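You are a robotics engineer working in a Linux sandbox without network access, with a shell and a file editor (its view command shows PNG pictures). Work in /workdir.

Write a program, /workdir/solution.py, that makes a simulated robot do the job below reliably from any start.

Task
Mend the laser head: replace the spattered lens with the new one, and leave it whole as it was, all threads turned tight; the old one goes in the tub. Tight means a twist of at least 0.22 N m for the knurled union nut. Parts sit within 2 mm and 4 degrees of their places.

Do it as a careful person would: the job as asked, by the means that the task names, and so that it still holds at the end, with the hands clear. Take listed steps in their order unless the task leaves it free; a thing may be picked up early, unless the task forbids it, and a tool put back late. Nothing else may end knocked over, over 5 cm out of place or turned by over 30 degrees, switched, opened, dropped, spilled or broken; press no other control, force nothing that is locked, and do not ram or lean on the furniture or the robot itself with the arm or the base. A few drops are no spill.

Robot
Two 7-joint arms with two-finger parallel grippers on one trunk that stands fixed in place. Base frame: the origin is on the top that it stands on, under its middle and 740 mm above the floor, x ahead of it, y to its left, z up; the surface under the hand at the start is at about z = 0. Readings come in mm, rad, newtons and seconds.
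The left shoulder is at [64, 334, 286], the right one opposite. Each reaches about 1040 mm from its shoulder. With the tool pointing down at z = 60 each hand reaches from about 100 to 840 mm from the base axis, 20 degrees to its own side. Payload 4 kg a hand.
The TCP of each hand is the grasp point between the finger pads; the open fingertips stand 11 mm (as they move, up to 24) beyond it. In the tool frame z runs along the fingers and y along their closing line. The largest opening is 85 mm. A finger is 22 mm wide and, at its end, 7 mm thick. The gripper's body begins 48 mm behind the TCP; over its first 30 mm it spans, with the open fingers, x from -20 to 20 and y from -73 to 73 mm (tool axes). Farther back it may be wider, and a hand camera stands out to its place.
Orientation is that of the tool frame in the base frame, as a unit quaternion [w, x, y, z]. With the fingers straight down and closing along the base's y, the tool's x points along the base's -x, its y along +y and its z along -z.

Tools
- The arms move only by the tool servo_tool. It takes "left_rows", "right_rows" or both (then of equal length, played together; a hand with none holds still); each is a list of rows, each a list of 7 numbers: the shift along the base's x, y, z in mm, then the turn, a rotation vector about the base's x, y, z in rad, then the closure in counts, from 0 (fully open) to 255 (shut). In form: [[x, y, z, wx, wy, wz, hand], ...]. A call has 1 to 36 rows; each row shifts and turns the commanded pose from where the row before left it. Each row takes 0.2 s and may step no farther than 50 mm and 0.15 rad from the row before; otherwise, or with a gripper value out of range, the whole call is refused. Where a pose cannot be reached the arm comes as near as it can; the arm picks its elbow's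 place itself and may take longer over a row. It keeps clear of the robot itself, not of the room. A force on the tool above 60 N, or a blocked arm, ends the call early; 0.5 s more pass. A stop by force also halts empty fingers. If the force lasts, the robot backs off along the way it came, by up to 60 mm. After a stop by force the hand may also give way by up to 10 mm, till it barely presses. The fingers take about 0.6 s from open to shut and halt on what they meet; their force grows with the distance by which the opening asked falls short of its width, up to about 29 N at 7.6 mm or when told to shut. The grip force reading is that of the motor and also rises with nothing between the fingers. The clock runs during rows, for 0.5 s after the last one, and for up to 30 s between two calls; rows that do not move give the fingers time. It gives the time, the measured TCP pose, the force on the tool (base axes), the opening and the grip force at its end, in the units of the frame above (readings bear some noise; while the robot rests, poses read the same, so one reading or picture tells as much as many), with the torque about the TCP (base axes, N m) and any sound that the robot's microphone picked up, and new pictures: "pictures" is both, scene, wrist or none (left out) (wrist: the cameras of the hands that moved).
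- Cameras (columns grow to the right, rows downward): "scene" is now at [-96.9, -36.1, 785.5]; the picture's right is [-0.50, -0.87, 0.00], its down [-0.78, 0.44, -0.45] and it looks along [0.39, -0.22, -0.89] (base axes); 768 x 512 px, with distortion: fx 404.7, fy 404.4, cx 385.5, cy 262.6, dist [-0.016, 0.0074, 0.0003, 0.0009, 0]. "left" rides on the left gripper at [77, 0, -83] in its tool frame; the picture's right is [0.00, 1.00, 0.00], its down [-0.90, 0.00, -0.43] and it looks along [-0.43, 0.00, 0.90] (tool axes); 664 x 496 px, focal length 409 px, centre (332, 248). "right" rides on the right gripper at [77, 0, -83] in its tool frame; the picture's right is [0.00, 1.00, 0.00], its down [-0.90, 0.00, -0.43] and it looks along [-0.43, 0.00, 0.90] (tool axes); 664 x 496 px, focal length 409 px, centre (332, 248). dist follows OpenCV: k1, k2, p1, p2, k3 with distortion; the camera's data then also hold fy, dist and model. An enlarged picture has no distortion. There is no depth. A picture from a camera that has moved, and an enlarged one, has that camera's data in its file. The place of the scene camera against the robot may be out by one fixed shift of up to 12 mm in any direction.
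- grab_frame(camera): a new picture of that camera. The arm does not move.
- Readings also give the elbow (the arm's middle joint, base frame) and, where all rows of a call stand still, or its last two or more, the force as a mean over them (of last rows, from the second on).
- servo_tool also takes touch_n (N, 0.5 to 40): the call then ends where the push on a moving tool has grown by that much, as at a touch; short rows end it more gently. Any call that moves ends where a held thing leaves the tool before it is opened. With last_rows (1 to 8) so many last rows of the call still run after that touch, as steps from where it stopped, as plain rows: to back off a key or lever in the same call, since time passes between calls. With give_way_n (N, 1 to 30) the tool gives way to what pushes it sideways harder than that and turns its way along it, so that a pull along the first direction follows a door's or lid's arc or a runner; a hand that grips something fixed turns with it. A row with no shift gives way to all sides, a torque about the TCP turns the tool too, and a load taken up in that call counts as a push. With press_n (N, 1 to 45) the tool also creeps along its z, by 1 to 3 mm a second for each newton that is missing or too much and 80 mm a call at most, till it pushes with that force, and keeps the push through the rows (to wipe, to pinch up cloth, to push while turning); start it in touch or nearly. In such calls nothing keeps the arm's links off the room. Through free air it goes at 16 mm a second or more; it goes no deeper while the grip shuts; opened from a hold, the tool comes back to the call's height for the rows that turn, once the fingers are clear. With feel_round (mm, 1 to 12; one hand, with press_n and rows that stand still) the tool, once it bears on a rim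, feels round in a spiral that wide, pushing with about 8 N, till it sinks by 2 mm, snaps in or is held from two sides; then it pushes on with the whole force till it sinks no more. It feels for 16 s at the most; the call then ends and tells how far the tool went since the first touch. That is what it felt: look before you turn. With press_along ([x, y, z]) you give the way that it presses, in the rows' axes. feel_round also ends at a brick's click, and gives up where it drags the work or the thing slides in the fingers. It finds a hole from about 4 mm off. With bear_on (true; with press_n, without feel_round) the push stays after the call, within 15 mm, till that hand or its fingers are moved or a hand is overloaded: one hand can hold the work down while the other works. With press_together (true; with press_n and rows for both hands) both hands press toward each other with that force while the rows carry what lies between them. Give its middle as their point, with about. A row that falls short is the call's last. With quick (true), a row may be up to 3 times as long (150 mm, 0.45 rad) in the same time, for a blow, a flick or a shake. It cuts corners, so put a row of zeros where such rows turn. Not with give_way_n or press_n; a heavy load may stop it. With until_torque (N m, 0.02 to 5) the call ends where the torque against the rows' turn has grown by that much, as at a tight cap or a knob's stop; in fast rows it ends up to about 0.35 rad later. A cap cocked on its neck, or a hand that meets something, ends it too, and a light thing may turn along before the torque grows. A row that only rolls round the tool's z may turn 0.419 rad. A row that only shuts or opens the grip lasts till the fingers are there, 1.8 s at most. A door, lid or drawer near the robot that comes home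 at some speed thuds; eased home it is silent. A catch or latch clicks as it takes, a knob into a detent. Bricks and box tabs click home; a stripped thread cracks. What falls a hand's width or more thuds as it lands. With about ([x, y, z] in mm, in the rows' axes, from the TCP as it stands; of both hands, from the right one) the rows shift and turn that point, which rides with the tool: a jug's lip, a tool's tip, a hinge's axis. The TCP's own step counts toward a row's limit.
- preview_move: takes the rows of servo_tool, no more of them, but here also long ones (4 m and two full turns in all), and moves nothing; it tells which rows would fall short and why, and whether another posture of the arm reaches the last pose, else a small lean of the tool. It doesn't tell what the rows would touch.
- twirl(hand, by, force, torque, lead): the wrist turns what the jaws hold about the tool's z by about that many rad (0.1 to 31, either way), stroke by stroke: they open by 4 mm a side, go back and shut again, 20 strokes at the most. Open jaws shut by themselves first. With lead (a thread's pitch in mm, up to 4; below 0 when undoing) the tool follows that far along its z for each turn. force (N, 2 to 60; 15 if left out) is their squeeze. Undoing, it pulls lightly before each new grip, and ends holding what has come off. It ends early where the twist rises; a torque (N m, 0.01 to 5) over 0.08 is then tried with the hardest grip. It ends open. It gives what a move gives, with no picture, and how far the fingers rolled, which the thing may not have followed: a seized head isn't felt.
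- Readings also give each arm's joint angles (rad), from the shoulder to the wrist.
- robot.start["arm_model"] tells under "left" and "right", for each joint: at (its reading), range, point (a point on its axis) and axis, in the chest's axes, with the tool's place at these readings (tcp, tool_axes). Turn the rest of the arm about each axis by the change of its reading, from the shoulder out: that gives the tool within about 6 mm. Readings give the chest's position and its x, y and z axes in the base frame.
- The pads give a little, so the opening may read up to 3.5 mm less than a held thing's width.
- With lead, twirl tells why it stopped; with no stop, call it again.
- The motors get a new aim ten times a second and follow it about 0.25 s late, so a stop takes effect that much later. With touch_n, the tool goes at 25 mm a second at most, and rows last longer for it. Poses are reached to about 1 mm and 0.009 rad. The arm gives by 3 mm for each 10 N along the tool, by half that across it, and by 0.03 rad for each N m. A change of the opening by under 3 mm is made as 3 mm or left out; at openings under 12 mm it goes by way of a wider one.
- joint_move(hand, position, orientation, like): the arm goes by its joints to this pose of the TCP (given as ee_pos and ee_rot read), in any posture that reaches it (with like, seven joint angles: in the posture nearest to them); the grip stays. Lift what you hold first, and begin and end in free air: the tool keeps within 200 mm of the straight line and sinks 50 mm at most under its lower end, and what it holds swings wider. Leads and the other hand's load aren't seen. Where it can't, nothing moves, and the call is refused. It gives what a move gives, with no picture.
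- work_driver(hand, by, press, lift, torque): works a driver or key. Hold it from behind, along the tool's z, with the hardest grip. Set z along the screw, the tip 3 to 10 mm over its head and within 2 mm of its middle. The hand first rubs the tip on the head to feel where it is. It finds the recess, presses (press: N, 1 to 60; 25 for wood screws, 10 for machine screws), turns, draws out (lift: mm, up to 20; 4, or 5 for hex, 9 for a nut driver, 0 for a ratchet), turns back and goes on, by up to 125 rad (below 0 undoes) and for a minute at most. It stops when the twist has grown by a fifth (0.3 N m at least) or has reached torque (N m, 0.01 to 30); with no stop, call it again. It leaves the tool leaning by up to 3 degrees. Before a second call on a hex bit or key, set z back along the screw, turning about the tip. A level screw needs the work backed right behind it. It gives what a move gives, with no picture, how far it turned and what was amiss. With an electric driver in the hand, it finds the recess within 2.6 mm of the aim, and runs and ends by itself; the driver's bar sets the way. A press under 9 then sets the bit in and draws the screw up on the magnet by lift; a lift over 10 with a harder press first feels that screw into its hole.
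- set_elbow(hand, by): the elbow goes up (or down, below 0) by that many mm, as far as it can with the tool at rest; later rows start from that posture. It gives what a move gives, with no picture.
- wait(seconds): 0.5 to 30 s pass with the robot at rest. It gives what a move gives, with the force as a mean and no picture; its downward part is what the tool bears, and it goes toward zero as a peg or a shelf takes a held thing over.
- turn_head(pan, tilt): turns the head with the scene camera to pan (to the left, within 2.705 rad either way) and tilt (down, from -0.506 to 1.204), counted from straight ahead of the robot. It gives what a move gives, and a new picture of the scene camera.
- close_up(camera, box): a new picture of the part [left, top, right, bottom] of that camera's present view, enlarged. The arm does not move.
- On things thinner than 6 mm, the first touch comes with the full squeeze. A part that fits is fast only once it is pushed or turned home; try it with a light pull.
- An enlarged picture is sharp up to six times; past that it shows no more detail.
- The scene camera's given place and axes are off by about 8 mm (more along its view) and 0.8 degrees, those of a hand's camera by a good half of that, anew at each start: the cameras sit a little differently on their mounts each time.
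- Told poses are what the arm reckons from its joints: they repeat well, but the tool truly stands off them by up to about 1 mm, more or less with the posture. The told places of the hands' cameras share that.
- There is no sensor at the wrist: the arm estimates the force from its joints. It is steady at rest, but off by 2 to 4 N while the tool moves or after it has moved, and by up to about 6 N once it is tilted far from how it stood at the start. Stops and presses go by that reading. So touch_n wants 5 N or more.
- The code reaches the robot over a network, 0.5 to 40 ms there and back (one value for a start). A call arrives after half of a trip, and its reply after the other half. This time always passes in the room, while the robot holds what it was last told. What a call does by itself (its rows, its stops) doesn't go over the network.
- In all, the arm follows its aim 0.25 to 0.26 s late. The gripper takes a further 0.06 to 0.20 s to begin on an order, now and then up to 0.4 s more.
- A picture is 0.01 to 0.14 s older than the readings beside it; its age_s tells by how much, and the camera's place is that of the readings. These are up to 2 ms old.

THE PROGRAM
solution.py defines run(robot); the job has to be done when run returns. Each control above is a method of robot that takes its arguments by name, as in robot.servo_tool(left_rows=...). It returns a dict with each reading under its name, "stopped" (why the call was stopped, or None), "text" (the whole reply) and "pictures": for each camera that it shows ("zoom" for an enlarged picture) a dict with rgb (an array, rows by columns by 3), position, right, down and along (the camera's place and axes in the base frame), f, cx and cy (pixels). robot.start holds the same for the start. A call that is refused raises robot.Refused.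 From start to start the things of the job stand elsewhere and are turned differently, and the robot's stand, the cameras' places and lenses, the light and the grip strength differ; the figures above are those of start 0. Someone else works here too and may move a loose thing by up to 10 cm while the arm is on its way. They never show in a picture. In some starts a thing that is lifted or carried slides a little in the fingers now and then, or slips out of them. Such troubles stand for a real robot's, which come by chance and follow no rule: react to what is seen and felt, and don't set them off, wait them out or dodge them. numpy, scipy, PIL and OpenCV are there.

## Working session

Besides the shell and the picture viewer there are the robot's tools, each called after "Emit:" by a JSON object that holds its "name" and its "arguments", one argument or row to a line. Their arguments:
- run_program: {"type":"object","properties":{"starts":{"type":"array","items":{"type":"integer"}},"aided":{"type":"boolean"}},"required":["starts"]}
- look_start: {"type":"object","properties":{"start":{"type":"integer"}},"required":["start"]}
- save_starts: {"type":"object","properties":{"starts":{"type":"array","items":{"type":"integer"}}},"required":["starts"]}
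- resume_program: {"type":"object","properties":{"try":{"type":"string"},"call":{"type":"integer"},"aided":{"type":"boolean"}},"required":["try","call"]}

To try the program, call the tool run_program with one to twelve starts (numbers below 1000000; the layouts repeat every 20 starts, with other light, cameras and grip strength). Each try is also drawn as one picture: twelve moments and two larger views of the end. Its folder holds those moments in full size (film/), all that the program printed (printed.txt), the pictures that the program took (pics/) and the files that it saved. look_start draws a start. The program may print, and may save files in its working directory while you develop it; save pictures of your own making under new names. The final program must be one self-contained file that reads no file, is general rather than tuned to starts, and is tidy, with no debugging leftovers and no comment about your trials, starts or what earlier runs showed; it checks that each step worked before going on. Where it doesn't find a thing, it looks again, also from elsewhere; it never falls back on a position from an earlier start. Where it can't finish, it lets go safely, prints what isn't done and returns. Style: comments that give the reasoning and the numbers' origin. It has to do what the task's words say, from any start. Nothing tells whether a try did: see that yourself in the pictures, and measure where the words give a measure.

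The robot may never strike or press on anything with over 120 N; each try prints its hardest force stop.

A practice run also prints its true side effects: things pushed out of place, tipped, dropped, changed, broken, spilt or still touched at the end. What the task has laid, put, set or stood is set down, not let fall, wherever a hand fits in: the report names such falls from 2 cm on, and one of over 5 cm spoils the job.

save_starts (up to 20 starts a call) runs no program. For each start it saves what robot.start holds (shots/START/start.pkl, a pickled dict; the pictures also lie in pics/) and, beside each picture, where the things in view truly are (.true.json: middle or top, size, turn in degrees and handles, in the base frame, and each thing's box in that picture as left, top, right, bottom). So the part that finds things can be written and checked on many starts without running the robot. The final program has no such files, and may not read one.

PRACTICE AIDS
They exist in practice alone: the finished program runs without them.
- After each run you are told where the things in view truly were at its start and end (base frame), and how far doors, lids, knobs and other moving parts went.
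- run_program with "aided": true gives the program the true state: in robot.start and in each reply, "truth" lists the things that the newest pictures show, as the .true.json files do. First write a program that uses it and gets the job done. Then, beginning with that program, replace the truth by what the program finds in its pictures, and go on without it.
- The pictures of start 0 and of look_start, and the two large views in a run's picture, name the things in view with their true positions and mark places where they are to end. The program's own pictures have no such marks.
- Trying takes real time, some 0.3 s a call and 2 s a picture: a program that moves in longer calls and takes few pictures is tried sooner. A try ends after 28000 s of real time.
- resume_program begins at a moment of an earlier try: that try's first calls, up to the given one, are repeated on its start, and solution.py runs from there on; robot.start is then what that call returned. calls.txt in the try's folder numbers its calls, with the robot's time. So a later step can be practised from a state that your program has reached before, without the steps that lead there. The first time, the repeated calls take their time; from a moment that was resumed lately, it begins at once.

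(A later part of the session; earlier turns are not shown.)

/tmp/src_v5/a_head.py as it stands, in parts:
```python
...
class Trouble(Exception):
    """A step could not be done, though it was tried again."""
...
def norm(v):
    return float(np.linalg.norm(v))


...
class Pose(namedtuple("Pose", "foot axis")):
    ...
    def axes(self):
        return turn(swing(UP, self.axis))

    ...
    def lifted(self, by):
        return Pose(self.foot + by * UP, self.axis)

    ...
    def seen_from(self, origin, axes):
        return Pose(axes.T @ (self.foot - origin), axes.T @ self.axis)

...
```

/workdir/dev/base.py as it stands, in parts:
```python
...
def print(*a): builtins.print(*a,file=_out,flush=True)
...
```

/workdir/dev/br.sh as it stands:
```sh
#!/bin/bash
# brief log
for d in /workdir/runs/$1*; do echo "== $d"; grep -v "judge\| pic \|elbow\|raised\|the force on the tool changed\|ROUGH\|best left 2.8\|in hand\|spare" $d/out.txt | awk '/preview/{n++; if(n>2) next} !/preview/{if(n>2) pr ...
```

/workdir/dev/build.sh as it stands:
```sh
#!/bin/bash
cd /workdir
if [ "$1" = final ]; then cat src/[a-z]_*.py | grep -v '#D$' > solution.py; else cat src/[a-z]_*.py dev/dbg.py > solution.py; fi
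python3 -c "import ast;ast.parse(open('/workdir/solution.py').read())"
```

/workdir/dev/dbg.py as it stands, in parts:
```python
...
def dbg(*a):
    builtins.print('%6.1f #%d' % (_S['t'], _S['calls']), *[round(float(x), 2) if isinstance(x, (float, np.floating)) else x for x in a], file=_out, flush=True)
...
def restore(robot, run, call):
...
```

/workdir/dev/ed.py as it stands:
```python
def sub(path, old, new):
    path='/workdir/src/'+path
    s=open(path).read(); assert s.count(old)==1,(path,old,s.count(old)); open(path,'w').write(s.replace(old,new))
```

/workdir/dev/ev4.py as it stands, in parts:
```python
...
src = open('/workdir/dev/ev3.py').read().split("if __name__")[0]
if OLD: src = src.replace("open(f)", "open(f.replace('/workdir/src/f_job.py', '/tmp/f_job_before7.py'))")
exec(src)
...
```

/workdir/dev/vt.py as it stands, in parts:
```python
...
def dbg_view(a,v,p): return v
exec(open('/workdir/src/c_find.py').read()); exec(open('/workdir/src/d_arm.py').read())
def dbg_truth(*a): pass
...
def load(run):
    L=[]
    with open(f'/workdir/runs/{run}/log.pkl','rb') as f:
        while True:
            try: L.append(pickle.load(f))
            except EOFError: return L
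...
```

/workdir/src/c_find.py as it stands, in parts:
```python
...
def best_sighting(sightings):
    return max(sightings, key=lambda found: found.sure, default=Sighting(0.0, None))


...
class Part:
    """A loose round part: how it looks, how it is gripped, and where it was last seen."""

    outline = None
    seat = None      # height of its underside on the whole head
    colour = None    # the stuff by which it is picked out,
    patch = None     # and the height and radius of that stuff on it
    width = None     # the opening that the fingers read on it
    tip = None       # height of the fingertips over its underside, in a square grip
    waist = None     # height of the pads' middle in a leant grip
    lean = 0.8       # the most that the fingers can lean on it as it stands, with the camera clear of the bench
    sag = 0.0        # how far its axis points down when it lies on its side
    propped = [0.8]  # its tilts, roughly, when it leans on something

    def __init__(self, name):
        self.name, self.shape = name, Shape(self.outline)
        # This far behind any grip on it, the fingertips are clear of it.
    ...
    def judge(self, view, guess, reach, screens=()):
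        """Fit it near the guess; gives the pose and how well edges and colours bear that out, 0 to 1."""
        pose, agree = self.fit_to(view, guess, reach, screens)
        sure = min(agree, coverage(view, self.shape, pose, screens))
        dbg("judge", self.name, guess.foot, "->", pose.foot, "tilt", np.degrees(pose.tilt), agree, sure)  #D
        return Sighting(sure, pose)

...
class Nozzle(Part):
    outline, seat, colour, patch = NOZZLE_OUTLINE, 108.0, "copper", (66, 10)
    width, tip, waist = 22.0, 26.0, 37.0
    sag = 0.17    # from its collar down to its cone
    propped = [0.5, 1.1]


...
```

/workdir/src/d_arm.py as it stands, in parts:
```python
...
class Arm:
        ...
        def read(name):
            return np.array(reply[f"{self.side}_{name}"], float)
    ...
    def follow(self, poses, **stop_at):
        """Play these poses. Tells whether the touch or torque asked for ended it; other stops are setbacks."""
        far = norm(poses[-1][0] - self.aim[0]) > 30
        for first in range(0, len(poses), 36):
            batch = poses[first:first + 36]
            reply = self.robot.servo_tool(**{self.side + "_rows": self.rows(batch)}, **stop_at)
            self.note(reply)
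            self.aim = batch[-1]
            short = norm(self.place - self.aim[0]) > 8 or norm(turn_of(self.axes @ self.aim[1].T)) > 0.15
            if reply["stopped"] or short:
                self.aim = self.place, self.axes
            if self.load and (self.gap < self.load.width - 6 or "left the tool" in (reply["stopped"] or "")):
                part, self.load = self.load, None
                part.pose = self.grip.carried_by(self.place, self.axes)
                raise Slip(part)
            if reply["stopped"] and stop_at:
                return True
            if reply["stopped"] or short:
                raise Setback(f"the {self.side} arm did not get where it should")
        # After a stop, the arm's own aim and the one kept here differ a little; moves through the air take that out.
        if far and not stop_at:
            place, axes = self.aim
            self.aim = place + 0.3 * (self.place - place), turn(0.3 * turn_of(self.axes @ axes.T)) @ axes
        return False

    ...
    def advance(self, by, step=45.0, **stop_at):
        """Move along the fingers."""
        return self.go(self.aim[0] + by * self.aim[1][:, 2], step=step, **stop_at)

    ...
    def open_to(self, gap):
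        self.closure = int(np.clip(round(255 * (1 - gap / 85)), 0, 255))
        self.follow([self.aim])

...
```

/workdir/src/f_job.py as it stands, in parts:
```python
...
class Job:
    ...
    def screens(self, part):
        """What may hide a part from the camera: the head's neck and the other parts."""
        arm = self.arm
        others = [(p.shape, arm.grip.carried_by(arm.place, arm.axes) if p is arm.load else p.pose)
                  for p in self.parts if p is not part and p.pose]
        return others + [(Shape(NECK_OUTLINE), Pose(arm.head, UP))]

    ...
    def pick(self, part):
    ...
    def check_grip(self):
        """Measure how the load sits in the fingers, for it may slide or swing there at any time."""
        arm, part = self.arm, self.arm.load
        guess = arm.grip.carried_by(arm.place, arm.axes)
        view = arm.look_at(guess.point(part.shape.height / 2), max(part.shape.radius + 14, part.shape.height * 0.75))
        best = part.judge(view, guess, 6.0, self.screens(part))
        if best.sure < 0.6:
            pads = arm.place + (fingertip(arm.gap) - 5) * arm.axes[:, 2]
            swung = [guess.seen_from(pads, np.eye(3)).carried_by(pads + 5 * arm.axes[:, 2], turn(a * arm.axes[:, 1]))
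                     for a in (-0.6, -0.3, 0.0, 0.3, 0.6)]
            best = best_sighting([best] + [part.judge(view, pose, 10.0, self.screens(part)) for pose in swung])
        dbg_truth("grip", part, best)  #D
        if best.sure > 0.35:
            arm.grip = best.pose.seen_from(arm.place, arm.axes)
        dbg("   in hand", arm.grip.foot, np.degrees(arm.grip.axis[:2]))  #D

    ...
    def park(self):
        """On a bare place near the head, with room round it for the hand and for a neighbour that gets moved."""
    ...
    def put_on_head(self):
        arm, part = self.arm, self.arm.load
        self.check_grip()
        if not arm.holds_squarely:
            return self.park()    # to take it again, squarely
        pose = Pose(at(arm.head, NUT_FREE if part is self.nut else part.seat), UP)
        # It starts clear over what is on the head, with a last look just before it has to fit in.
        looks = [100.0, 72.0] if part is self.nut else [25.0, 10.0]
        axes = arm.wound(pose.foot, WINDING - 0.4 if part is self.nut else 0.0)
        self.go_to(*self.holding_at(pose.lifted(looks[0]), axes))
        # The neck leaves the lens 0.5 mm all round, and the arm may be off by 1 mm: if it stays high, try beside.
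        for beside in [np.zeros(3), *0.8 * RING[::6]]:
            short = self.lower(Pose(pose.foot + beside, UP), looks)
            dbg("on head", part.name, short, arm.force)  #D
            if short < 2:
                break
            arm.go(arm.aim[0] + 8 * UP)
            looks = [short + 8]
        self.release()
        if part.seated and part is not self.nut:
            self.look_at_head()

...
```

View /tmp/m.png

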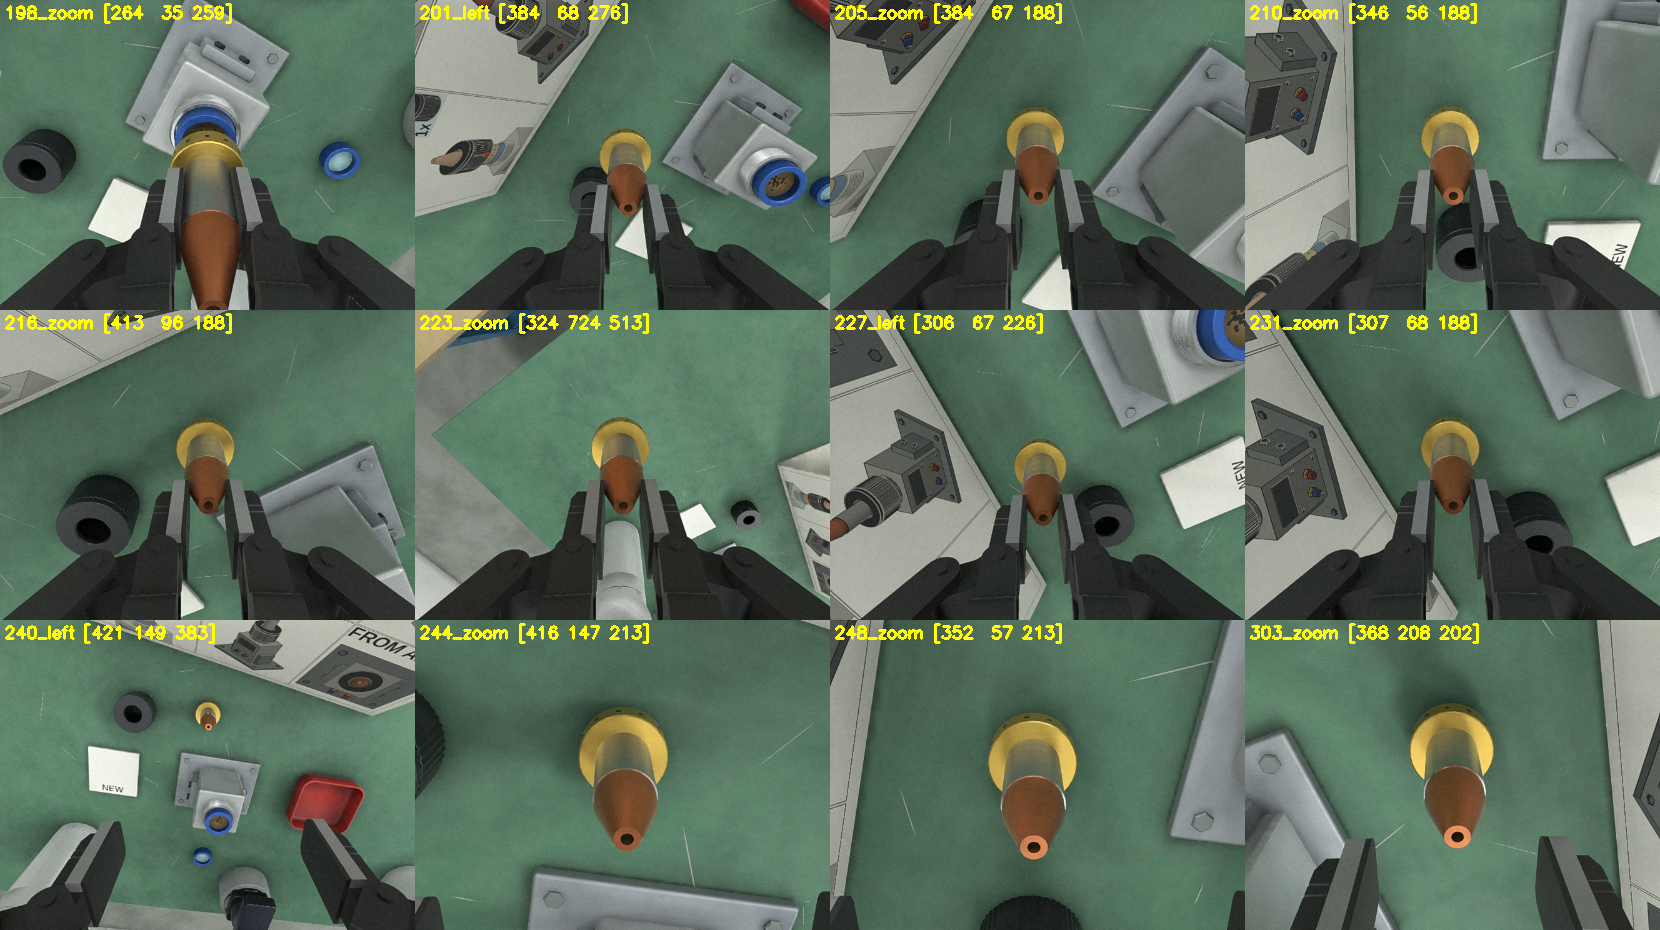

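```bash
cd /workdir; cat > /tmp/ed8.py <<'EOF'
exec(open('/workdir/dev/ed.py').read())
sub('f_job.py', '''            best = best_sighting([best] + [part.judge(view, pose, 10.0, self.screens(part)) for pose in swung])
''', '''            slid = [guess.lifted(-by) for by in np.arange(12, part.shape.height - part.tip, 8)]
            best = best_sighting([best] + [part.judge(view, pose, 10.0, self.screens(part)) for pose in swung + slid])
''')
sub('c_find.py', '''    width = None     # the opening that the fingers read on it
''', '''    width = None     # the opening that the fingers read on it,
    taper = 6.0      # and by how much that may shrink with it still between them
''')
sub('c_find.py', '''    sag = 0.17 ''', '''    taper = 17.0    # it may slide until it hangs by its cone
    sag = 0.17 ''')
sub('d_arm.py', '''            if self.load and (self.gap < self.load.width - 6 or "left the tool" in (reply["stopped"] or "")):
''', '''            gone = "left the tool" in (reply["stopped"] or "")
            if self.load and (gone or self.gap < self.load.width - self.load.taper):
''')
sub('f_job.py', '''        # It starts clear over what is on the head, with a last look just before it has to fit in.
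        looks = [100.0, 72.0] if part is self.nut else [25.0, 10.0]
''', '''        # It starts clear over what is on the head even if it slides, with a last look just before it has to fit in.
        looks = {self.new: [25.0, 10.0], self.nozzle: [60.0, 25.0, 10.0], self.nut: [100.0, 72.0]}[part]
''')
EOF
python3 /tmp/ed8.py; grep -n "def work" -A34 src/f_job.py; grep -n "^class Nozzle" -A8 src/c_find.py
```

```text
850:    def work(self):
851-        self.prepare()
852-        setbacks = in_a_row = 0
853-        # With nothing amiss the job takes 15 steps, and a fall adds up to six.
854-        for _ in range(100):
855-            try:
856-                if self.step():
857-                    return
858-                in_a_row = 0
859-                continue
860-            except Slip as slip:
861-                over_head = norm((slip.part.middle - self.bench.head)[:2]) < 80    # then it may have struck it
862-                self.doubted = [slip.part] + self.doubted + self.stack[-1:] * over_head
863-                print(f"Looking for it, as {slip}.")
864-                dbg("SLIP", slip, slip.part.pose.foot)  #D
865-            except (Setback, self.robot.Refused) as why:
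866-                print(f"Once more, as {why}.")
867-                dbg("SETBACK", why)  #D
868-            setbacks, in_a_row = setbacks + 1, in_a_row + 1
869-            if setbacks > 30:
870-                break
871-            try:
872-                self.back_off(afresh=in_a_row % 4 == 0)
873-            except Slip as slip:
874-                self.doubted.append(slip.part)
875-            except (Setback, self.robot.Refused):
876-                pass
877-        raise Trouble("too much went wrong")
878-
879-    def let_go(self):
880-        """Park what the hand still holds; failing that, lower it until it rests on something, and leave it there."""
881-        arm = self.arm
882-        with suppress(Setback, self.robot.Refused):
883-            self.park()
884-        if arm.load:
146:class Nozzle(Part):
147-    outline, seat, colour, patch = NOZZLE_OUTLINE, 108.0, "copper", (66, 10)
148-    width, tip, waist = 22.0, 26.0, 37.0
149-    taper = 17.0    # it may slide until it hangs by its cone
150-    sag = 0.17    # from its collar down to its cone
151-    propped = [0.5, 1.1]
152-
153-
154-class Nut(Part):
```

```bash
cd /workdir; cat > /tmp/ed9.py <<'EOF'
exec(open('/workdir/dev/ed.py').read())
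sub('f_job.py', '''                over_head = norm((slip.part.middle - self.bench.head)[:2]) < 80    # then it may have struck it
                self.doubted = [slip.part] + self.doubted + self.stack[-1:] * over_head
                print(f"Looking for it, as {slip}.")
                dbg("SLIP", slip, slip.part.pose.foot)  #D
''', '''                self.note_slip(slip)
''')
sub('f_job.py', '''            except Slip as slip:
                self.doubted.append(slip.part)
''', '''            except Slip as slip:
                self.note_slip(slip)
''')
sub('f_job.py', '''    def work(self):
''', '''    def note_slip(self, slip):
        over_head = norm((slip.part.middle - self.bench.head)[:2]) < 80    # then it may have struck what is on it
        self.doubted = [slip.part] + self.doubted + self.stack[-1:] * over_head
        print(f"Looking for it, as {slip}.")
        dbg("SLIP", slip, slip.part.pose.foot)  #D

    def work(self):
''')
sub('c_find.py', '''    taper = 17.0    # it may slide until it hangs by its cone
    sag = 0.17    # from''', '''    taper = 17.0    # it may slide until it hangs by its cone
    sag = 0.17      # from''')
EOF
python3 /tmp/ed9.py
cat > dev/x16.py <<'EOF'
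SCEN = None
def _run(robot):
    job = restore(robot, *SCEN[:2])
    for a in job.arms:
        a.rested = np.array([0.9, 0.3, 0, 1.3, 0, 1.5, 0]) * [a.sign, 1, a.sign, 1, a.sign, 1, a.sign]
    slides, skip, take, check, step, out = list(SCEN[2]), [0], job.take, job.check_grip, job.step, [0]
    def slid_take(part):
        if part is not job.nozzle or not slides or not job.arm.axes[2, 2] < -0.98: return take(part)
        s = slides.pop(0); arm = job.arm
        arm.advance(-s, step=10.0); arm.open_to(0); dbg('SLIDE', s, 'gap', arm.gap)
        arm.load, arm.grip, skip[0] = part, part.pose.lifted(s).seen_from(arm.place, arm.axes), 1
        if part in job.stack: job.stack.remove(part)
    def late_check():
        if skip[0]: skip[0] = 0
        else: check()
    def steps():
        if job.nozzle in job.stack and job.nozzle.seated and not job.doubted and not job.arm.load:
            if not slides: raise Trouble('all done')
            job.pick(job.nozzle); out[0] = 1
            return False
        if out[0] and job.arm.load:
            job.park(); out[0] = 0
            return False
        out[0] = 0
        return step()
    job.take, job.check_grip, job.step = slid_take, late_check, steps
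    try:
        job.work()
    except Exception as why:
        dbg("TROUBLE", why, traceback.format_exc()[-300:])
EOF
dev/hook.sh x16 "('063_start1069', 226, (20, 34, 34, 42, 42))"; awk 'length>120' src/*.py | grep -v '#D$'
```

```text
(no output)
```

Emit:
{"name": "resume_program", "arguments": {
  "try": "063_start1069",
  "call": 226,
  "aided": true
}}

```text
start 1069: the program ran to its end; ended at 627 s after 222 calls; force stops 0; side effects: none; picture: runs/067_start1069/film.png
truly, at the start (base frame, mm): new lens middle [285.0, -34.0, 8.0], turned 55.0 degrees; welding nozzle middle [275.0, 50.0, 150.0], turned -90.0 degrees; knurled union nut middle [275.0, 50.0, 114.0], turned -90.0 degrees; used tub top [275.0, -135.0, 4.0], turned -90.0 degrees; laser head leaflet middle [478.0, 21.0, 133.0], turned -92.0 degrees; tub middle [275.0, -135.0, 16.0], turned -90.0 degrees; optics pad middle [270.0, 220.0, 3.0], turned -90.0 degrees
truly, at the end (base frame, mm): new lens middle [275.0, 50.0, 107.0], turned 132.0 degrees; welding nozzle middle [276.0, 50.0, 150.0], turned -90.0 degrees; knurled union nut middle [343.0, 310.0, 18.0], turned -8.0 degrees; spattered lens middle [277.0, -135.0, 12.0], turned -53.0 degrees; used tub top [275.0, -135.0, 4.0], turned -90.0 degrees; laser head leaflet middle [478.0, 21.0, 133.0], turned -92.0 degrees; optics pad middle [270.0, 220.0, 3.0], turned -90.0 degrees; tub middle [275.0, -135.0, 16.0], turned -90.0 degrees
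Once more, as the nozzle met something on its way down.
Once more, as the nozzle met something on its way down.
Looking for it, as the nozzle slipped out of the fingers.
```

```bash
cd /workdir; dev/br.sh 067 135 | grep -v "STEP\|preview\|best " | head -90
```

```text
== /workdir/runs/067_start1069
   0.0 #2 leaflet 173 108 -2.0
   0.0 #2    ends [-248.66  201.62]
 363.2 #8 SEE nozzle c [340.51 160.17  41.39] tilt 0.21 sure 0.84 ERR [-0.5  0.2 -0.6] true tilt 0
 369.8 #12 SLIDE 20 gap 21.6
 374.0 #17 GRIP nozzle c [275.43  50.7  191.61] tilt 0.12 sure 0.79 ERR [0.4 0.7 0.6] true tilt 0
 375.5 #19 GRIP nozzle c [275.17  50.98 173.77] tilt 0.03 sure 0.82 ERR [ 0.2  1.  -0.2] true tilt 0
 376.8 #21 GRIP nozzle c [275.25  51.01 159.79] tilt 0.17 sure 0.81 ERR [ 0.3  1.  -0.2] true tilt 0
 380.0 #23 on head nozzle 0.19 [ 0.9 -0.5  0.1]
 382.5 #26 SEE nozzle c [275.32  50.93 149.43] tilt 0.17 sure 0.84 ERR [ 0.3  0.9 -0.6] true tilt 0
 382.5 #27 head [275.4   50.71   0.  ] 0.87
 385.0 #31 SEE nozzle c [275.09  50.64 149.36] tilt 0.08 sure 0.8 ERR [ 0.1  0.6 -0.6] true tilt 0
 391.9 #35 SLIDE 34 gap 20.9
 399.1 #41 set down nozzle [340. 160.   0.] [0. 0. 1.] 33.26
 399.1 #41 SETBACK the nozzle met something on its way down
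 400.5 #43 GRIP nozzle c [338.85 159.96  57.56] tilt 1.9 sure 0.84 ERR [-1.2  1.  -0.4] true tilt 2
 406.2 #49 GRIP nozzle c [340.36 159.58  53.77] tilt 0.3 sure 0.82 ERR [-0.6  0.6 -0.2] true tilt 0
 409.5 #51 set down nozzle [340. 160.   0.] [0. 0. 1.] -0.03
 412.0 #54 SEE nozzle c [340.95 159.78  40.45] tilt 0.35 sure 0.84 ERR [-1.1  0.8 -1.5] true tilt 0
 416.6 #60 SEE nozzle c [341.3  159.6   41.61] tilt 0.15 sure 0.84 ERR [-0.7  0.6 -0.4] true tilt 0
 423.3 #64 SLIDE 34 gap 20.9
 427.8 #69 GRIP nozzle c [275.48  50.21 176.57] tilt 0.14 sure 0.84 ERR [-0.5  0.2  0.6] true tilt 0
 429.6 #71 GRIP nozzle c [275.74  51.34 174.92] tilt 0.1 sure 0.83 ERR [-0.3  0.3  0.9] true tilt 0
 430.9 #73 GRIP nozzle c [275.43  50.55 159.68] tilt 0.04 sure 0.83 ERR [-0.6  0.5  0.7] true tilt 0
 433.8 #75 on head nozzle 0.38 [-0.7 -0.9 -0.5]
 436.4 #78 SEE nozzle c [275.4   51.28 149.38] tilt 0.06 sure 0.88 ERR [-0.6  1.3 -0.6] true tilt 0
 436.4 #79 head [275.55  51.2    0.  ] 0.87
 438.9 #83 SEE nozzle c [275.56  51.39 149.12] tilt 0.16 sure 0.77 ERR [-0.4  1.4 -0.9] true tilt 0
 446.2 #87 SLIDE 42 gap 16.1
 454.9 #93 set down nozzle [340. 160.   0.] [ 0. -0.  1.] 46.92
 454.9 #93 SETBACK the nozzle met something on its way down
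 456.2 #95 GRIP nozzle c [339.83 156.34  58.28] tilt 6.84 sure 0.94 ERR [-0.2  0.3  0.3] true tilt 7
 461.4 #99 GRIP nozzle c [339.86 161.38  53.18] tilt 0.19 sure 0.87 ERR [-0.1  0.4  0.2] true tilt 0
 464.6 #101 set down nozzle [340. 160.   0.] [-0.  0.  1.] 0.7
 467.1 #104 SEE nozzle c [339.13 161.77  41.46] tilt 0.14 sure 0.85 ERR [-0.9  0.8 -0.5] true tilt 0
 472.5 #110 SEE nozzle c [339.62 161.53  40.75] tilt 0.43 sure 0.84 ERR [-0.4  0.5 -1.3] true tilt 0
 479.7 #114 SLIDE 42 gap 16.8
 484.8 #117 MOVED new lens [275.  50. 107.] [277.  45. 115.] 37 hand [339.2 161.3 110.8]
 485.6 #119 GRIP nozzle c [280.    50.13 191.38] tilt 29.78 sure 0.49 ERR [10.  -8.9 23.4] true tilt 23
 488.6 #120 MOVED new lens [277.  46. 115.] [275.  50. 107.] 0 hand [275.4  50.7 217.5]
 488.6 #120    stopped: stopped in row 6 (left hand): the held thing left the tool; the commanded pose is now the measured one
 488.6 #120     heard: thud
 488.6 #120 SLIP the nozzle slipped out of the fingers [276.46  51.69 134.17]
 504.9 #134 INSPECT nozzle c [281.07 157.81  13.29] tilt 100.39 sure 0.88 ERR [ 0.1  0.8 -0.7] true tilt 100
 520.7 #146 INSPECT new lens c [275.1   50.18 106.73] tilt 0.15 sure 0.92 ERR [ 0.1  0.2 -0.3] true tilt 0
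 530.8 #152 SEE nozzle c [280.7  157.5   12.79] tilt 100.38 sure 0.85 ERR [-0.3  0.5 -1.2] true tilt 100
 538.1 #157 GRIP nozzle c [280.95 157.5   33.37] tilt 100.55 sure 0.88 ERR [-1.1  0.5 -0.6] true tilt 100
 538.1 #158 GRIP nozzle c [280.96 157.47  33.4 ] tilt 100.48 sure 0.88 ERR [-1.   0.5 -0.6] true tilt 100
 549.1 #164 GRIP nozzle c [136.28  52.05  26.15] tilt 97.92 sure 0.86 ERR [-0.7  1.  -0.8] true tilt 97
 552.2 #166 set down nozzle [135.88  93.39  20.68] [ 0.   -0.99 -0.17] -0.06
 554.9 #169 SEE nozzle c [137.13  50.37  12.38] tilt 100.82 sure 0.84 ERR [ 0.1  0.4 -1.6] true tilt 100
 560.1 #175 SEE nozzle c [137.48  49.94  13.58] tilt 99.81 sure 0.89 ERR [ 0.5 -0.1 -0.4] true tilt 100
 566.8 #180 GRIP nozzle c [138.05  50.02  34.03] tilt 99.91 sure 0.71 ERR [0.1 0.  0. ] true tilt 100
 566.8 #181 GRIP nozzle c [138.06  50.15  34.03] tilt 99.96 sure 0.71 ERR [0.1 0.2 0. ] true tilt 100
 579.6 #188 GRIP nozzle c [ 307.4  -276.95   55.29] tilt 3.98 sure 0.78 ERR [-1.6  0.1  4.3] true tilt 2
 582.6 #190 set down nozzle [ 308. -276.    0.] [-0. -0.  1.] 3.87
 585.1 #193 SEE nozzle c [ 308.28 -275.34   42.16] tilt 0.26 sure 0.68 ERR [-1.7 -0.3  0.2] true tilt 0
 605.7 #203 SEE nozzle c [ 309.93 -273.15   40.46] tilt 0.08 sure 0.9 ERR [-0.1  1.8 -1.5] true tilt 0
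 612.7 #208 GRIP nozzle c [ 309.97 -273.37   61.54] tilt 0.09 sure 0.88 ERR [-0.   1.6 -0.5] true tilt 0
 617.5 #212 GRIP nozzle c [276.02  51.39 207.75] tilt 0.28 sure 0.89 ERR [ 0.   1.4 -0.3] true tilt 0
 619.6 #214 GRIP nozzle c [275.56  51.05 174.98] tilt 0.1 sure 0.91 ERR [-0.4  1.1 -0. ] true tilt 0
 621.1 #216 GRIP nozzle c [276.01  51.93 160.  ] tilt 0.18 sure 0.89 ERR [-1.   0.9 -1. ] true tilt 0
 624.2 #218 on head nozzle -0.3 [-0.1 -1.3 -2.1]
 626.9 #221 SEE nozzle c [275.07  50.84 148.92] tilt 0.02 sure 0.83 ERR [-0.9  0.8 -1.1] true tilt 0
 626.9 #222 head [275.46  50.22  -0.  ] 0.8
 626.9 #222 TROUBLE all done tion.py", line 1945, in _run
    job.work()
    ~~~~~~~~^^
  File "solution.py", line 1785, in work
    if self.step():
       ~~~~~~~~~^^
  File "solution.py", line 1935, in steps
    if not slides: raise Trouble('all done')
                   ^^^^^^^^^^^^^^^^^^^^^^^^^
<run_path>.Trouble: all done
```

```bash
cd /workdir; dev/build.sh final; cp solution.py /tmp/final_v12.py; rm -rf /tmp/bak_v12; cp -r src /tmp/bak_v12; diff /tmp/final_v11.py solution.py; awk 'length>120' solution.py; grep -c "dbg" solution.py
```

```text
417c417,418
<     width = None     # the opening that the fingers read on it
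---
>     width = None     # the opening that the fingers read on it,
>     taper = 6.0      # and by how much that may shrink with it still between them
509c510,511
<     sag = 0.17    # from its collar down to its cone
---
>     taper = 17.0    # it may slide until it hangs by its cone
>     sag = 0.17      # from its collar down to its cone
710c712,713
<             if self.load and (self.gap < self.load.width - 6 or "left the tool" in (reply["stopped"] or "")):
---
>             gone = "left the tool" in (reply["stopped"] or "")
>             if self.load and (gone or self.gap < self.load.width - self.load.taper):
1431c1434,1435
<             best = best_sighting([best] + [part.judge(view, pose, 10.0, self.screens(part)) for pose in swung])
---
>             slid = [guess.lifted(-by) for by in np.arange(12, part.shape.height - part.tip, 8)]
>             best = best_sighting([best] + [part.judge(view, pose, 10.0, self.screens(part)) for pose in swung + slid])
1545,1546c1549,1550
<         # It starts clear over what is on the head, with a last look just before it has to fit in.
<         looks = [100.0, 72.0] if part is self.nut else [25.0, 10.0]
---
>         # It starts clear over what is on the head even if it slides, with a last look just before it has to fit in.
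>         looks = {self.new: [25.0, 10.0], self.nozzle: [60.0, 25.0, 10.0], self.nut: [100.0, 72.0]}[part]
1738a1743,1747
>     def note_slip(self, slip):
>         over_head = norm((slip.part.middle - self.bench.head)[:2]) < 80    # then it may have struck what is on it
>         self.doubted = [slip.part] + self.doubted + self.stack[-1:] * over_head
>         print(f"Looking for it, as {slip}.")
> 
1750,1752c1759
<                 over_head = norm((slip.part.middle - self.bench.head)[:2]) < 80    # then it may have struck it
<                 self.doubted = [slip.part] + self.doubted + self.stack[-1:] * over_head
<                 print(f"Looking for it, as {slip}.")
---
>                 self.note_slip(slip)
1761c1768
<                 self.doubted.append(slip.part)
---
>                 self.note_slip(slip)
0
```

Emit:
{"name": "run_program", "arguments": {
  "starts": [1083,1084,1085,1086,1087,1088,1089,1090,1091,1092],
  "aided": false
}}

```text
start 1083: the program ran to its end; ended at 595 s after 366 calls; force stops 0; side effects: none; picture: runs/068_start1083/film.png
truly, at the start (base frame, mm): new lens middle [198.0, 261.0, 14.0], turned -21.0 degrees; welding nozzle middle [275.0, 100.0, 150.0], turned -90.0 degrees; knurled union nut middle [275.0, 100.0, 114.0], turned -90.0 degrees; used tub top [275.0, -85.0, 4.0], turned -90.0 degrees; laser head leaflet middle [486.0, 160.0, 133.0], turned -86.0 degrees; tub middle [275.0, -85.0, 16.0], turned -90.0 degrees
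truly, at the end (base frame, mm): welding nozzle middle [276.0, 100.0, 150.0], turned -133.0 degrees; knurled union nut middle [275.0, 100.0, 114.0], turned 57.0 degrees; spattered lens middle [276.0, -85.0, 12.0], turned -75.0 degrees; used tub top [275.0, -85.0, 4.0], turned -90.0 degrees
The laser head is mended.

start 1084: the program ran to its end; ended at 605 s after 390 calls; force stops 0; side effects: none; picture: runs/068_start1084/film.png
truly, at the start (base frame, mm): new lens middle [157.0, 242.0, 11.0], turned -123.0 degrees; welding nozzle middle [275.0, 50.0, 150.0], turned -90.0 degrees; knurled union nut middle [275.0, 50.0, 114.0], turned -90.0 degrees; used tub top [275.0, -135.0, 4.0], turned -90.0 degrees; laser head leaflet middle [557.0, 70.0, 133.0], turned -106.0 degrees; tub middle [275.0, -135.0, 16.0], turned -90.0 degrees
truly, at the end (base frame, mm): welding nozzle middle [275.0, 50.0, 150.0], turned -82.0 degrees; knurled union nut middle [275.0, 50.0, 114.0], turned 52.0 degrees; spattered lens middle [278.0, -135.0, 12.0], turned -60.0 degrees; used tub top [275.0, -135.0, 4.0], turned -90.0 degrees
The laser head is mended.

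start 1085: the program ran to its end; ended at 846 s after 559 calls; force stops 0; side effects: none; picture: runs/068_start1085/film.png
truly, at the start (base frame, mm): new lens middle [373.0, 184.0, 8.0], turned 127.0 degrees; welding nozzle middle [275.0, 50.0, 150.0], turned -90.0 degrees; knurled union nut middle [275.0, 50.0, 114.0], turned -90.0 degrees; used tub top [275.0, -135.0, 4.0], turned -90.0 degrees; laser head leaflet middle [619.0, 43.0, 133.0], turned -79.0 degrees; tub middle [275.0, -135.0, 16.0], turned -90.0 degrees; optics pad middle [270.0, 220.0, 3.0], turned -90.0 degrees
truly, at the end (base frame, mm): welding nozzle middle [275.0, 50.0, 150.0], turned -72.0 degrees; knurled union nut middle [275.0, 50.0, 114.0], turned -179.0 degrees; spattered lens middle [276.0, -135.0, 12.0], turned -55.0 degrees; used tub top [275.0, -135.0, 4.0], turned -90.0 degrees
Looking for it, as the union nut slipped out of the fingers.
Looking for it, as the nozzle slipped out of the fingers.
Looking for it, as the union nut slipped out of the fingers.
Once more, as the union nut met something on its way down.
Once more, as the left arm did not get where it should.
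The laser head is mended.

start 1086: the program ran to its end; ended at 741 s after 500 calls; force stops 0; side effects: none; picture: runs/068_start1086/film.png
truly, at the start (base frame, mm): new lens middle [132.0, 145.0, 8.0], turned -140.0 degrees; welding nozzle middle [225.0, 50.0, 150.0], turned -90.0 degrees; knurled union nut middle [225.0, 50.0, 114.0], turned -90.0 degrees; used tub top [225.0, -135.0, 4.0], turned -90.0 degrees; laser head leaflet middle [442.0, 131.0, 133.0], turned -105.0 degrees; optics pad middle [220.0, 220.0, 3.0], turned -90.0 degrees
truly, at the end (base frame, mm): welding nozzle middle [225.0, 49.0, 150.0], turned -105.0 degrees; knurled union nut middle [225.0, 50.0, 114.0], turned -42.0 degrees; spattered lens middle [226.0, -135.0, 12.0], turned -60.0 degrees; used tub top [225.0, -135.0, 4.0], turned -90.0 degrees
Looking for it, as the union nut slipped out of the fingers.
The laser head is mended.

start 1087: the program ran to its end; ended at 590 s after 385 calls; force stops 0; side effects: none; picture: runs/068_start1087/film.png
truly, at the start (base frame, mm): new lens middle [88.0, 59.0, 8.0], turned 79.0 degrees; welding nozzle middle [225.0, 100.0, 150.0], turned -90.0 degrees; knurled union nut middle [225.0, 100.0, 114.0], turned -90.0 degrees; used tub top [225.0, -85.0, 4.0], turned -90.0 degrees; laser head leaflet middle [428.0, 220.0, 133.0], turned -95.0 degrees; tub middle [225.0, -85.0, 16.0], turned -90.0 degrees; optics pad middle [220.0, 270.0, 3.0], turned -90.0 degrees
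truly, at the end (base frame, mm): welding nozzle middle [226.0, 100.0, 150.0], turned -90.0 degrees; knurled union nut middle [225.0, 100.0, 114.0], turned 23.0 degrees; spattered lens middle [227.0, -85.0, 12.0], turned -60.0 degrees; used tub top [225.0, -85.0, 4.0], turned -90.0 degrees
The laser head is mended.

start 1088: the program ran to its end; ended at 689 s after 441 calls; force stops 0; side effects: none; picture: runs/068_start1088/film.png
truly, at the start (base frame, mm): new lens middle [84.0, 176.0, 8.0], turned 100.0 degrees; welding nozzle middle [175.0, 0.0, 150.0], turned -90.0 degrees; knurled union nut middle [175.0, 0.0, 114.0], turned -90.0 degrees; used tub top [175.0, -185.0, 4.0], turned -90.0 degrees; laser head leaflet middle [421.0, 115.0, 133.0], turned -79.0 degrees; tub middle [175.0, -185.0, 16.0], turned -90.0 degrees; optics pad middle [170.0, 170.0, 3.0], turned -90.0 degrees
truly, at the end (base frame, mm): welding nozzle middle [175.0, 0.0, 150.0], turned -122.0 degrees; knurled union nut middle [175.0, 0.0, 114.0], turned 82.0 degrees; spattered lens middle [175.0, -185.0, 12.0], turned -45.0 degrees; used tub top [175.0, -185.0, 4.0], turned -90.0 degrees
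Once more, as the new lens is not where it should be.
Looking for it, as the union nut slipped out of the fingers.
The laser head is mended.

start 1089: the program ran to its end; ended at 702 s after 461 calls; force stops 0; side effects: none; picture: runs/068_start1089/film.png
truly, at the start (base frame, mm): new lens middle [285.0, -34.0, 8.0], turned 55.0 degrees; welding nozzle middle [275.0, 50.0, 150.0], turned -90.0 degrees; knurled union nut middle [275.0, 50.0, 114.0], turned -90.0 degrees; used tub top [275.0, -135.0, 4.0], turned -90.0 degrees; laser head leaflet middle [478.0, 21.0, 133.0], turned -92.0 degrees; tub middle [275.0, -135.0, 16.0], turned -90.0 degrees; optics pad middle [270.0, 220.0, 3.0], turned -90.0 degrees
truly, at the end (base frame, mm): welding nozzle middle [276.0, 50.0, 150.0], turned -95.0 degrees; knurled union nut middle [275.0, 50.0, 114.0], turned 64.0 degrees; spattered lens middle [277.0, -135.0, 12.0], turned -61.0 degrees; used tub top [275.0, -135.0, 4.0], turned -90.0 degrees
Looking for it, as the union nut slipped out of the fingers.
Once more, as the new lens is not where it should be.
Looking for it, as the nozzle slipped out of the fingers.
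The laser head is mended.

start 1090: the program ran to its end; ended at 564 s after 360 calls; force stops 0; side effects: none; picture: runs/068_start1090/film.png
truly, at the start (base frame, mm): new lens middle [136.0, 88.0, 8.0], turned -116.0 degrees; welding nozzle middle [275.0, 50.0, 150.0], turned -90.0 degrees; knurled union nut middle [275.0, 50.0, 114.0], turned -90.0 degrees; used tub top [275.0, -135.0, 4.0], turned -90.0 degrees; laser head leaflet middle [498.0, -56.0, 133.0], turned -77.0 degrees; tub middle [275.0, -135.0, 16.0], turned -90.0 degrees
truly, at the end (base frame, mm): welding nozzle middle [275.0, 50.0, 150.0], turned -102.0 degrees; knurled union nut middle [275.0, 50.0, 114.0], turned 36.0 degrees; spattered lens middle [277.0, -135.0, 12.0], turned -59.0 degrees; used tub top [275.0, -135.0, 4.0], turned -90.0 degrees
The laser head is mended.

start 1091: the program ran to its end; ended at 566 s after 362 calls; force stops 0; side effects: none; picture: runs/068_start1091/film.png
truly, at the start (base frame, mm): new lens middle [160.0, -103.0, 8.0], turned -92.0 degrees; welding nozzle middle [275.0, 0.0, 150.0], turned -90.0 degrees; knurled union nut middle [275.0, 0.0, 114.0], turned -90.0 degrees; used tub top [275.0, -185.0, 4.0], turned -90.0 degrees; laser head leaflet middle [579.0, 47.0, 133.0], turned -79.0 degrees; optics pad middle [270.0, 170.0, 3.0], turned -90.0 degrees; tub middle [275.0, -185.0, 16.0], turned -90.0 degrees
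truly, at the end (base frame, mm): welding nozzle middle [276.0, 0.0, 150.0], turned -67.0 degrees; knurled union nut middle [275.0, 0.0, 114.0], turned 58.0 degrees; spattered lens middle [277.0, -185.0, 12.0], turned -61.0 degrees; used tub top [275.0, -185.0, 4.0], turned -90.0 degrees
The laser head is mended.

start 1092: the program ran to its end; ended at 620 s after 388 calls; force stops 0; side effects: none; picture: runs/068_start1092/film.png
truly, at the start (base frame, mm): new lens middle [191.0, -19.0, 14.0], turned -151.0 degrees; welding nozzle middle [225.0, 50.0, 150.0], turned -90.0 degrees; knurled union nut middle [225.0, 50.0, 114.0], turned -90.0 degrees; used tub top [225.0, -135.0, 4.0], turned -90.0 degrees; laser head leaflet middle [421.0, 113.0, 133.0], turned -97.0 degrees; tub middle [225.0, -135.0, 16.0], turned -90.0 degrees
truly, at the end (base frame, mm): welding nozzle middle [225.0, 50.0, 150.0], turned -112.0 degrees; knurled union nut middle [225.0, 50.0, 114.0], turned 128.0 degrees; spattered lens middle [226.0, -135.0, 12.0], turned -60.0 degrees; used tub top [225.0, -135.0, 4.0], turned -90.0 degrees
Once more, as the fingers did not close on the union nut.
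The laser head is mended.
```

Emit:
{"name": "run_program", "arguments": {
  "starts": [1093,1094,1095,1096,1097,1098,1099,1100,1101,1102],
  "aided": false
}}

```text
start 1093: the program ran to its end; ended at 569 s after 363 calls; force stops 0; side effects: none; picture: runs/069_start1093/film.png
truly, at the start (base frame, mm): new lens middle [268.0, -9.0, 8.0], turned 81.0 degrees; welding nozzle middle [175.0, 0.0, 150.0], turned -90.0 degrees; knurled union nut middle [175.0, 0.0, 114.0], turned -90.0 degrees; used tub top [175.0, -185.0, 4.0], turned -90.0 degrees; laser head leaflet middle [461.0, 53.0, 133.0], turned -105.0 degrees; tub middle [175.0, -185.0, 16.0], turned -90.0 degrees
truly, at the end (base frame, mm): welding nozzle middle [176.0, 0.0, 150.0], turned -88.0 degrees; knurled union nut middle [175.0, 0.0, 114.0], turned 78.0 degrees; spattered lens middle [176.0, -185.0, 12.0], turned -45.0 degrees; used tub top [175.0, -185.0, 4.0], turned -90.0 degrees
The laser head is mended.

start 1094: the program ran to its end; ended at 568 s after 364 calls; force stops 0; side effects: none; picture: runs/069_start1094/film.png
truly, at the start (base frame, mm): new lens middle [68.0, 97.0, 8.0], turned 42.0 degrees; welding nozzle middle [225.0, 100.0, 150.0], turned -90.0 degrees; knurled union nut middle [225.0, 100.0, 114.0], turned -90.0 degrees; used tub top [225.0, -85.0, 4.0], turned -90.0 degrees; laser head leaflet middle [502.0, 85.0, 133.0], turned -98.0 degrees; optics pad middle [220.0, 270.0, 3.0], turned -90.0 degrees
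truly, at the end (base frame, mm): welding nozzle middle [225.0, 100.0, 150.0], turned -102.0 degrees; knurled union nut middle [225.0, 100.0, 114.0], turned 42.0 degrees; spattered lens middle [226.0, -85.0, 12.0], turned -60.0 degrees; used tub top [225.0, -85.0, 4.0], turned -90.0 degrees
The laser head is mended.

start 1095: the program ran to its end; ended at 667 s after 409 calls; force stops 0; side effects: none; picture: runs/069_start1095/film.png
truly, at the start (base frame, mm): new lens middle [164.0, 67.0, 8.0], turned -172.0 degrees; welding nozzle middle [275.0, -50.0, 150.0], turned -90.0 degrees; knurled union nut middle [275.0, -50.0, 114.0], turned -90.0 degrees; used tub top [275.0, -235.0, 4.0], turned -90.0 degrees; tub middle [275.0, -235.0, 16.0], turned -90.0 degrees
truly, at the end (base frame, mm): welding nozzle middle [275.0, -51.0, 150.0], turned -108.0 degrees; knurled union nut middle [275.0, -50.0, 114.0], turned 57.0 degrees; spattered lens middle [276.0, -235.0, 12.0], turned -53.0 degrees; used tub top [275.0, -235.0, 4.0], turned -90.0 degrees
Looking for it, as the new lens slipped out of the fingers.
The laser head is mended.

start 1096: the program ran to its end; ended at 594 s after 366 calls; force stops 0; side effects: none; picture: runs/069_start1096/film.png
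truly, at the start (base frame, mm): new lens middle [256.0, 160.0, 13.0], turned -133.0 degrees; welding nozzle middle [275.0, -50.0, 150.0], turned -90.0 degrees; knurled union nut middle [275.0, -50.0, 114.0], turned -90.0 degrees; used tub top [275.0, -235.0, 4.0], turned -90.0 degrees; tub middle [275.0, -235.0, 16.0], turned -90.0 degrees
truly, at the end (base frame, mm): welding nozzle middle [275.0, -50.0, 150.0], turned -106.0 degrees; knurled union nut middle [275.0, -50.0, 114.0], turned 65.0 degrees; spattered lens middle [276.0, -235.0, 12.0], turned -61.0 degrees; used tub top [275.0, -235.0, 4.0], turned -90.0 degrees
The laser head is mended.

start 1097: the program ran to its end; ended at 684 s after 445 calls; force stops 0; side effects: none; picture: runs/069_start1097/film.png
truly, at the start (base frame, mm): new lens middle [325.0, 207.0, 14.0], turned -29.0 degrees; welding nozzle middle [225.0, 50.0, 150.0], turned -90.0 degrees; knurled union nut middle [225.0, 50.0, 114.0], turned -90.0 degrees; used tub top [225.0, -135.0, 4.0], turned -90.0 degrees; optics pad middle [297.0, 182.0, 3.0], turned -55.0 degrees; laser head leaflet middle [573.0, -83.0, 133.0], turned -100.0 degrees
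truly, at the end (base frame, mm): welding nozzle middle [225.0, 49.0, 150.0], turned -92.0 degrees; knurled union nut middle [225.0, 50.0, 114.0], turned 65.0 degrees; spattered lens middle [225.0, -136.0, 12.0], turned -60.0 degrees; used tub top [225.0, -135.0, 4.0], turned -90.0 degrees
The laser head is mended.

start 1098: the program ran to its end; ended at 620 s after 408 calls; force stops 0; side effects: none; picture: runs/069_start1098/film.png
truly, at the start (base frame, mm): new lens middle [113.0, 3.0, 8.0], turned -157.0 degrees; welding nozzle middle [275.0, 50.0, 150.0], turned -90.0 degrees; knurled union nut middle [275.0, 50.0, 114.0], turned -90.0 degrees; used tub top [275.0, -135.0, 4.0], turned -90.0 degrees; laser head leaflet middle [491.0, 15.0, 133.0], turned -100.0 degrees; tub middle [275.0, -135.0, 16.0], turned -90.0 degrees
truly, at the end (base frame, mm): welding nozzle middle [275.0, 50.0, 150.0], turned -92.0 degrees; knurled union nut middle [275.0, 50.0, 114.0], turned 62.0 degrees; spattered lens middle [276.0, -136.0, 12.0], turned -60.0 degrees; used tub top [275.0, -135.0, 4.0], turned -90.0 degrees
Once more, as the union nut lies otherwise than it seemed.
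Once more, as the union nut seemed to have been moved.
The laser head is mended.

start 1099: the program ran to its end; ended at 634 s after 411 calls; force stops 0; side effects: none; picture: runs/069_start1099/film.png
truly, at the start (base frame, mm): new lens middle [395.0, 160.0, 8.0], turned -74.0 degrees; welding nozzle middle [275.0, -50.0, 150.0], turned -90.0 degrees; knurled union nut middle [275.0, -50.0, 114.0], turned -90.0 degrees; used tub top [275.0, -235.0, 4.0], turned -90.0 degrees; laser head leaflet middle [514.0, -101.0, 133.0], turned -97.0 degrees; optics pad middle [270.0, 120.0, 3.0], turned -90.0 degrees; tub middle [275.0, -235.0, 16.0], turned -90.0 degrees
truly, at the end (base frame, mm): welding nozzle middle [276.0, -50.0, 150.0], turned -104.0 degrees; knurled union nut middle [275.0, -50.0, 114.0], turned 71.0 degrees; spattered lens middle [276.0, -237.0, 12.0], turned -59.0 degrees; used tub top [275.0, -235.0, 4.0], turned -90.0 degrees
Looking for it, as the new lens slipped out of the fingers.
Once more, as the new lens is not where it should be.
The laser head is mended.

start 1100: the program ran to its end; ended at 590 s after 371 calls; force stops 0; side effects: none; picture: runs/069_start1100/film.png
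truly, at the start (base frame, mm): new lens middle [458.0, -84.0, 8.0], turned 133.0 degrees; welding nozzle middle [275.0, -100.0, 150.0], turned -90.0 degrees; knurled union nut middle [275.0, -100.0, 114.0], turned -90.0 degrees; used tub top [275.0, -285.0, 4.0], turned -90.0 degrees; laser head leaflet middle [618.0, -176.0, 133.0], turned -92.0 degrees; optics pad middle [270.0, 70.0, 3.0], turned -90.0 degrees; tub middle [275.0, -285.0, 16.0], turned -90.0 degrees
truly, at the end (base frame, mm): welding nozzle middle [275.0, -100.0, 150.0], turned -85.0 degrees; knurled union nut middle [275.0, -100.0, 114.0], turned 66.0 degrees; spattered lens middle [277.0, -285.0, 12.0], turned -59.0 degrees; used tub top [275.0, -285.0, 4.0], turned -90.0 degrees
The laser head is mended.

start 1101: the program ran to its end; ended at 572 s after 367 calls; force stops 0; side effects: none; picture: runs/069_start1101/film.png
truly, at the start (base frame, mm): new lens middle [216.0, 90.0, 13.0], turned -174.0 degrees; welding nozzle middle [275.0, 50.0, 150.0], turned -90.0 degrees; knurled union nut middle [275.0, 50.0, 114.0], turned -90.0 degrees; used tub top [275.0, -135.0, 4.0], turned -90.0 degrees; laser head leaflet middle [574.0, 91.0, 133.0], turned -76.0 degrees; optics pad middle [270.0, 220.0, 3.0], turned -90.0 degrees; tub middle [275.0, -135.0, 16.0], turned -90.0 degrees
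truly, at the end (base frame, mm): welding nozzle middle [275.0, 50.0, 150.0], turned -80.0 degrees; knurled union nut middle [275.0, 50.0, 114.0], turned 53.0 degrees; spattered lens middle [277.0, -135.0, 12.0], turned -60.0 degrees; used tub top [275.0, -135.0, 4.0], turned -90.0 degrees
The laser head is mended.

start 1102: the program ran to its end; ended at 591 s after 382 calls; force stops 0; side effects: none; picture: runs/069_start1102/film.png
truly, at the start (base frame, mm): new lens middle [196.0, 91.0, 8.0], turned 169.0 degrees; welding nozzle middle [275.0, 50.0, 150.0], turned -90.0 degrees; knurled union nut middle [275.0, 50.0, 114.0], turned -90.0 degrees; used tub top [275.0, -135.0, 4.0], turned -90.0 degrees; laser head leaflet middle [608.0, 76.0, 133.0], turned -109.0 degrees; tub middle [275.0, -135.0, 16.0], turned -90.0 degrees; optics pad middle [270.0, 220.0, 3.0], turned -90.0 degrees
truly, at the end (base frame, mm): welding nozzle middle [275.0, 50.0, 150.0], turned -74.0 degrees; knurled union nut middle [275.0, 50.0, 114.0], turned 59.0 degrees; spattered lens middle [276.0, -134.0, 12.0], turned -60.0 degrees; used tub top [275.0, -135.0, 4.0], turned -90.0 degrees
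The laser head is mended.
```

```bash
cd /workdir; cat > dev/sheet.py <<'EOF'
import cv2, numpy as np, json, glob, sys
# for each try: the last close-up of the bare lens on the head (camera 247 mm up), and the last close-up of the nut
tiles=[]
for run in sorted(sum((glob.glob('runs/%s*'%p) for p in sys.argv[1:]),[])):
    Z=[(f,json.load(open(f[:-4]+'.json'))) for f in sorted(glob.glob(run+'/pics/*_zoom.png'),key=lambda f:int(f.split('/')[-1].split('_')[0]))]
    pairs=[a for a,b in zip(Z,Z[1:]) if abs(a[1]['position'][2]-247)<4 and a[1]['position']==b[1]['position']]
    ims=[cv2.resize(cv2.imread(f)[:,84:580],(190,190)) for f in (pairs[-1][0],Z[-2][0])]
    t=np.hstack(ims); cv2.putText(t,run[-4:],(4,16),0,0.55,(0,255,255),2); tiles.append(t)
cv2.imwrite('/tmp/m.png',np.vstack([np.hstack(tiles[k:k+4]) for k in range(0,len(tiles),4)]))
EOF
python3 dev/sheet.py 068 069
```

```text
Traceback (most recent call last):
  File "/workdir/dev/sheet.py", line 7, in <module>
    ims=[cv2.resize(cv2.imread(f)[:,84:580],(190,190)) for f in (pairs[-1][0],Z[-2][0])]
                                                                 ~~~~~^^^^
IndexError: list index out of range
```

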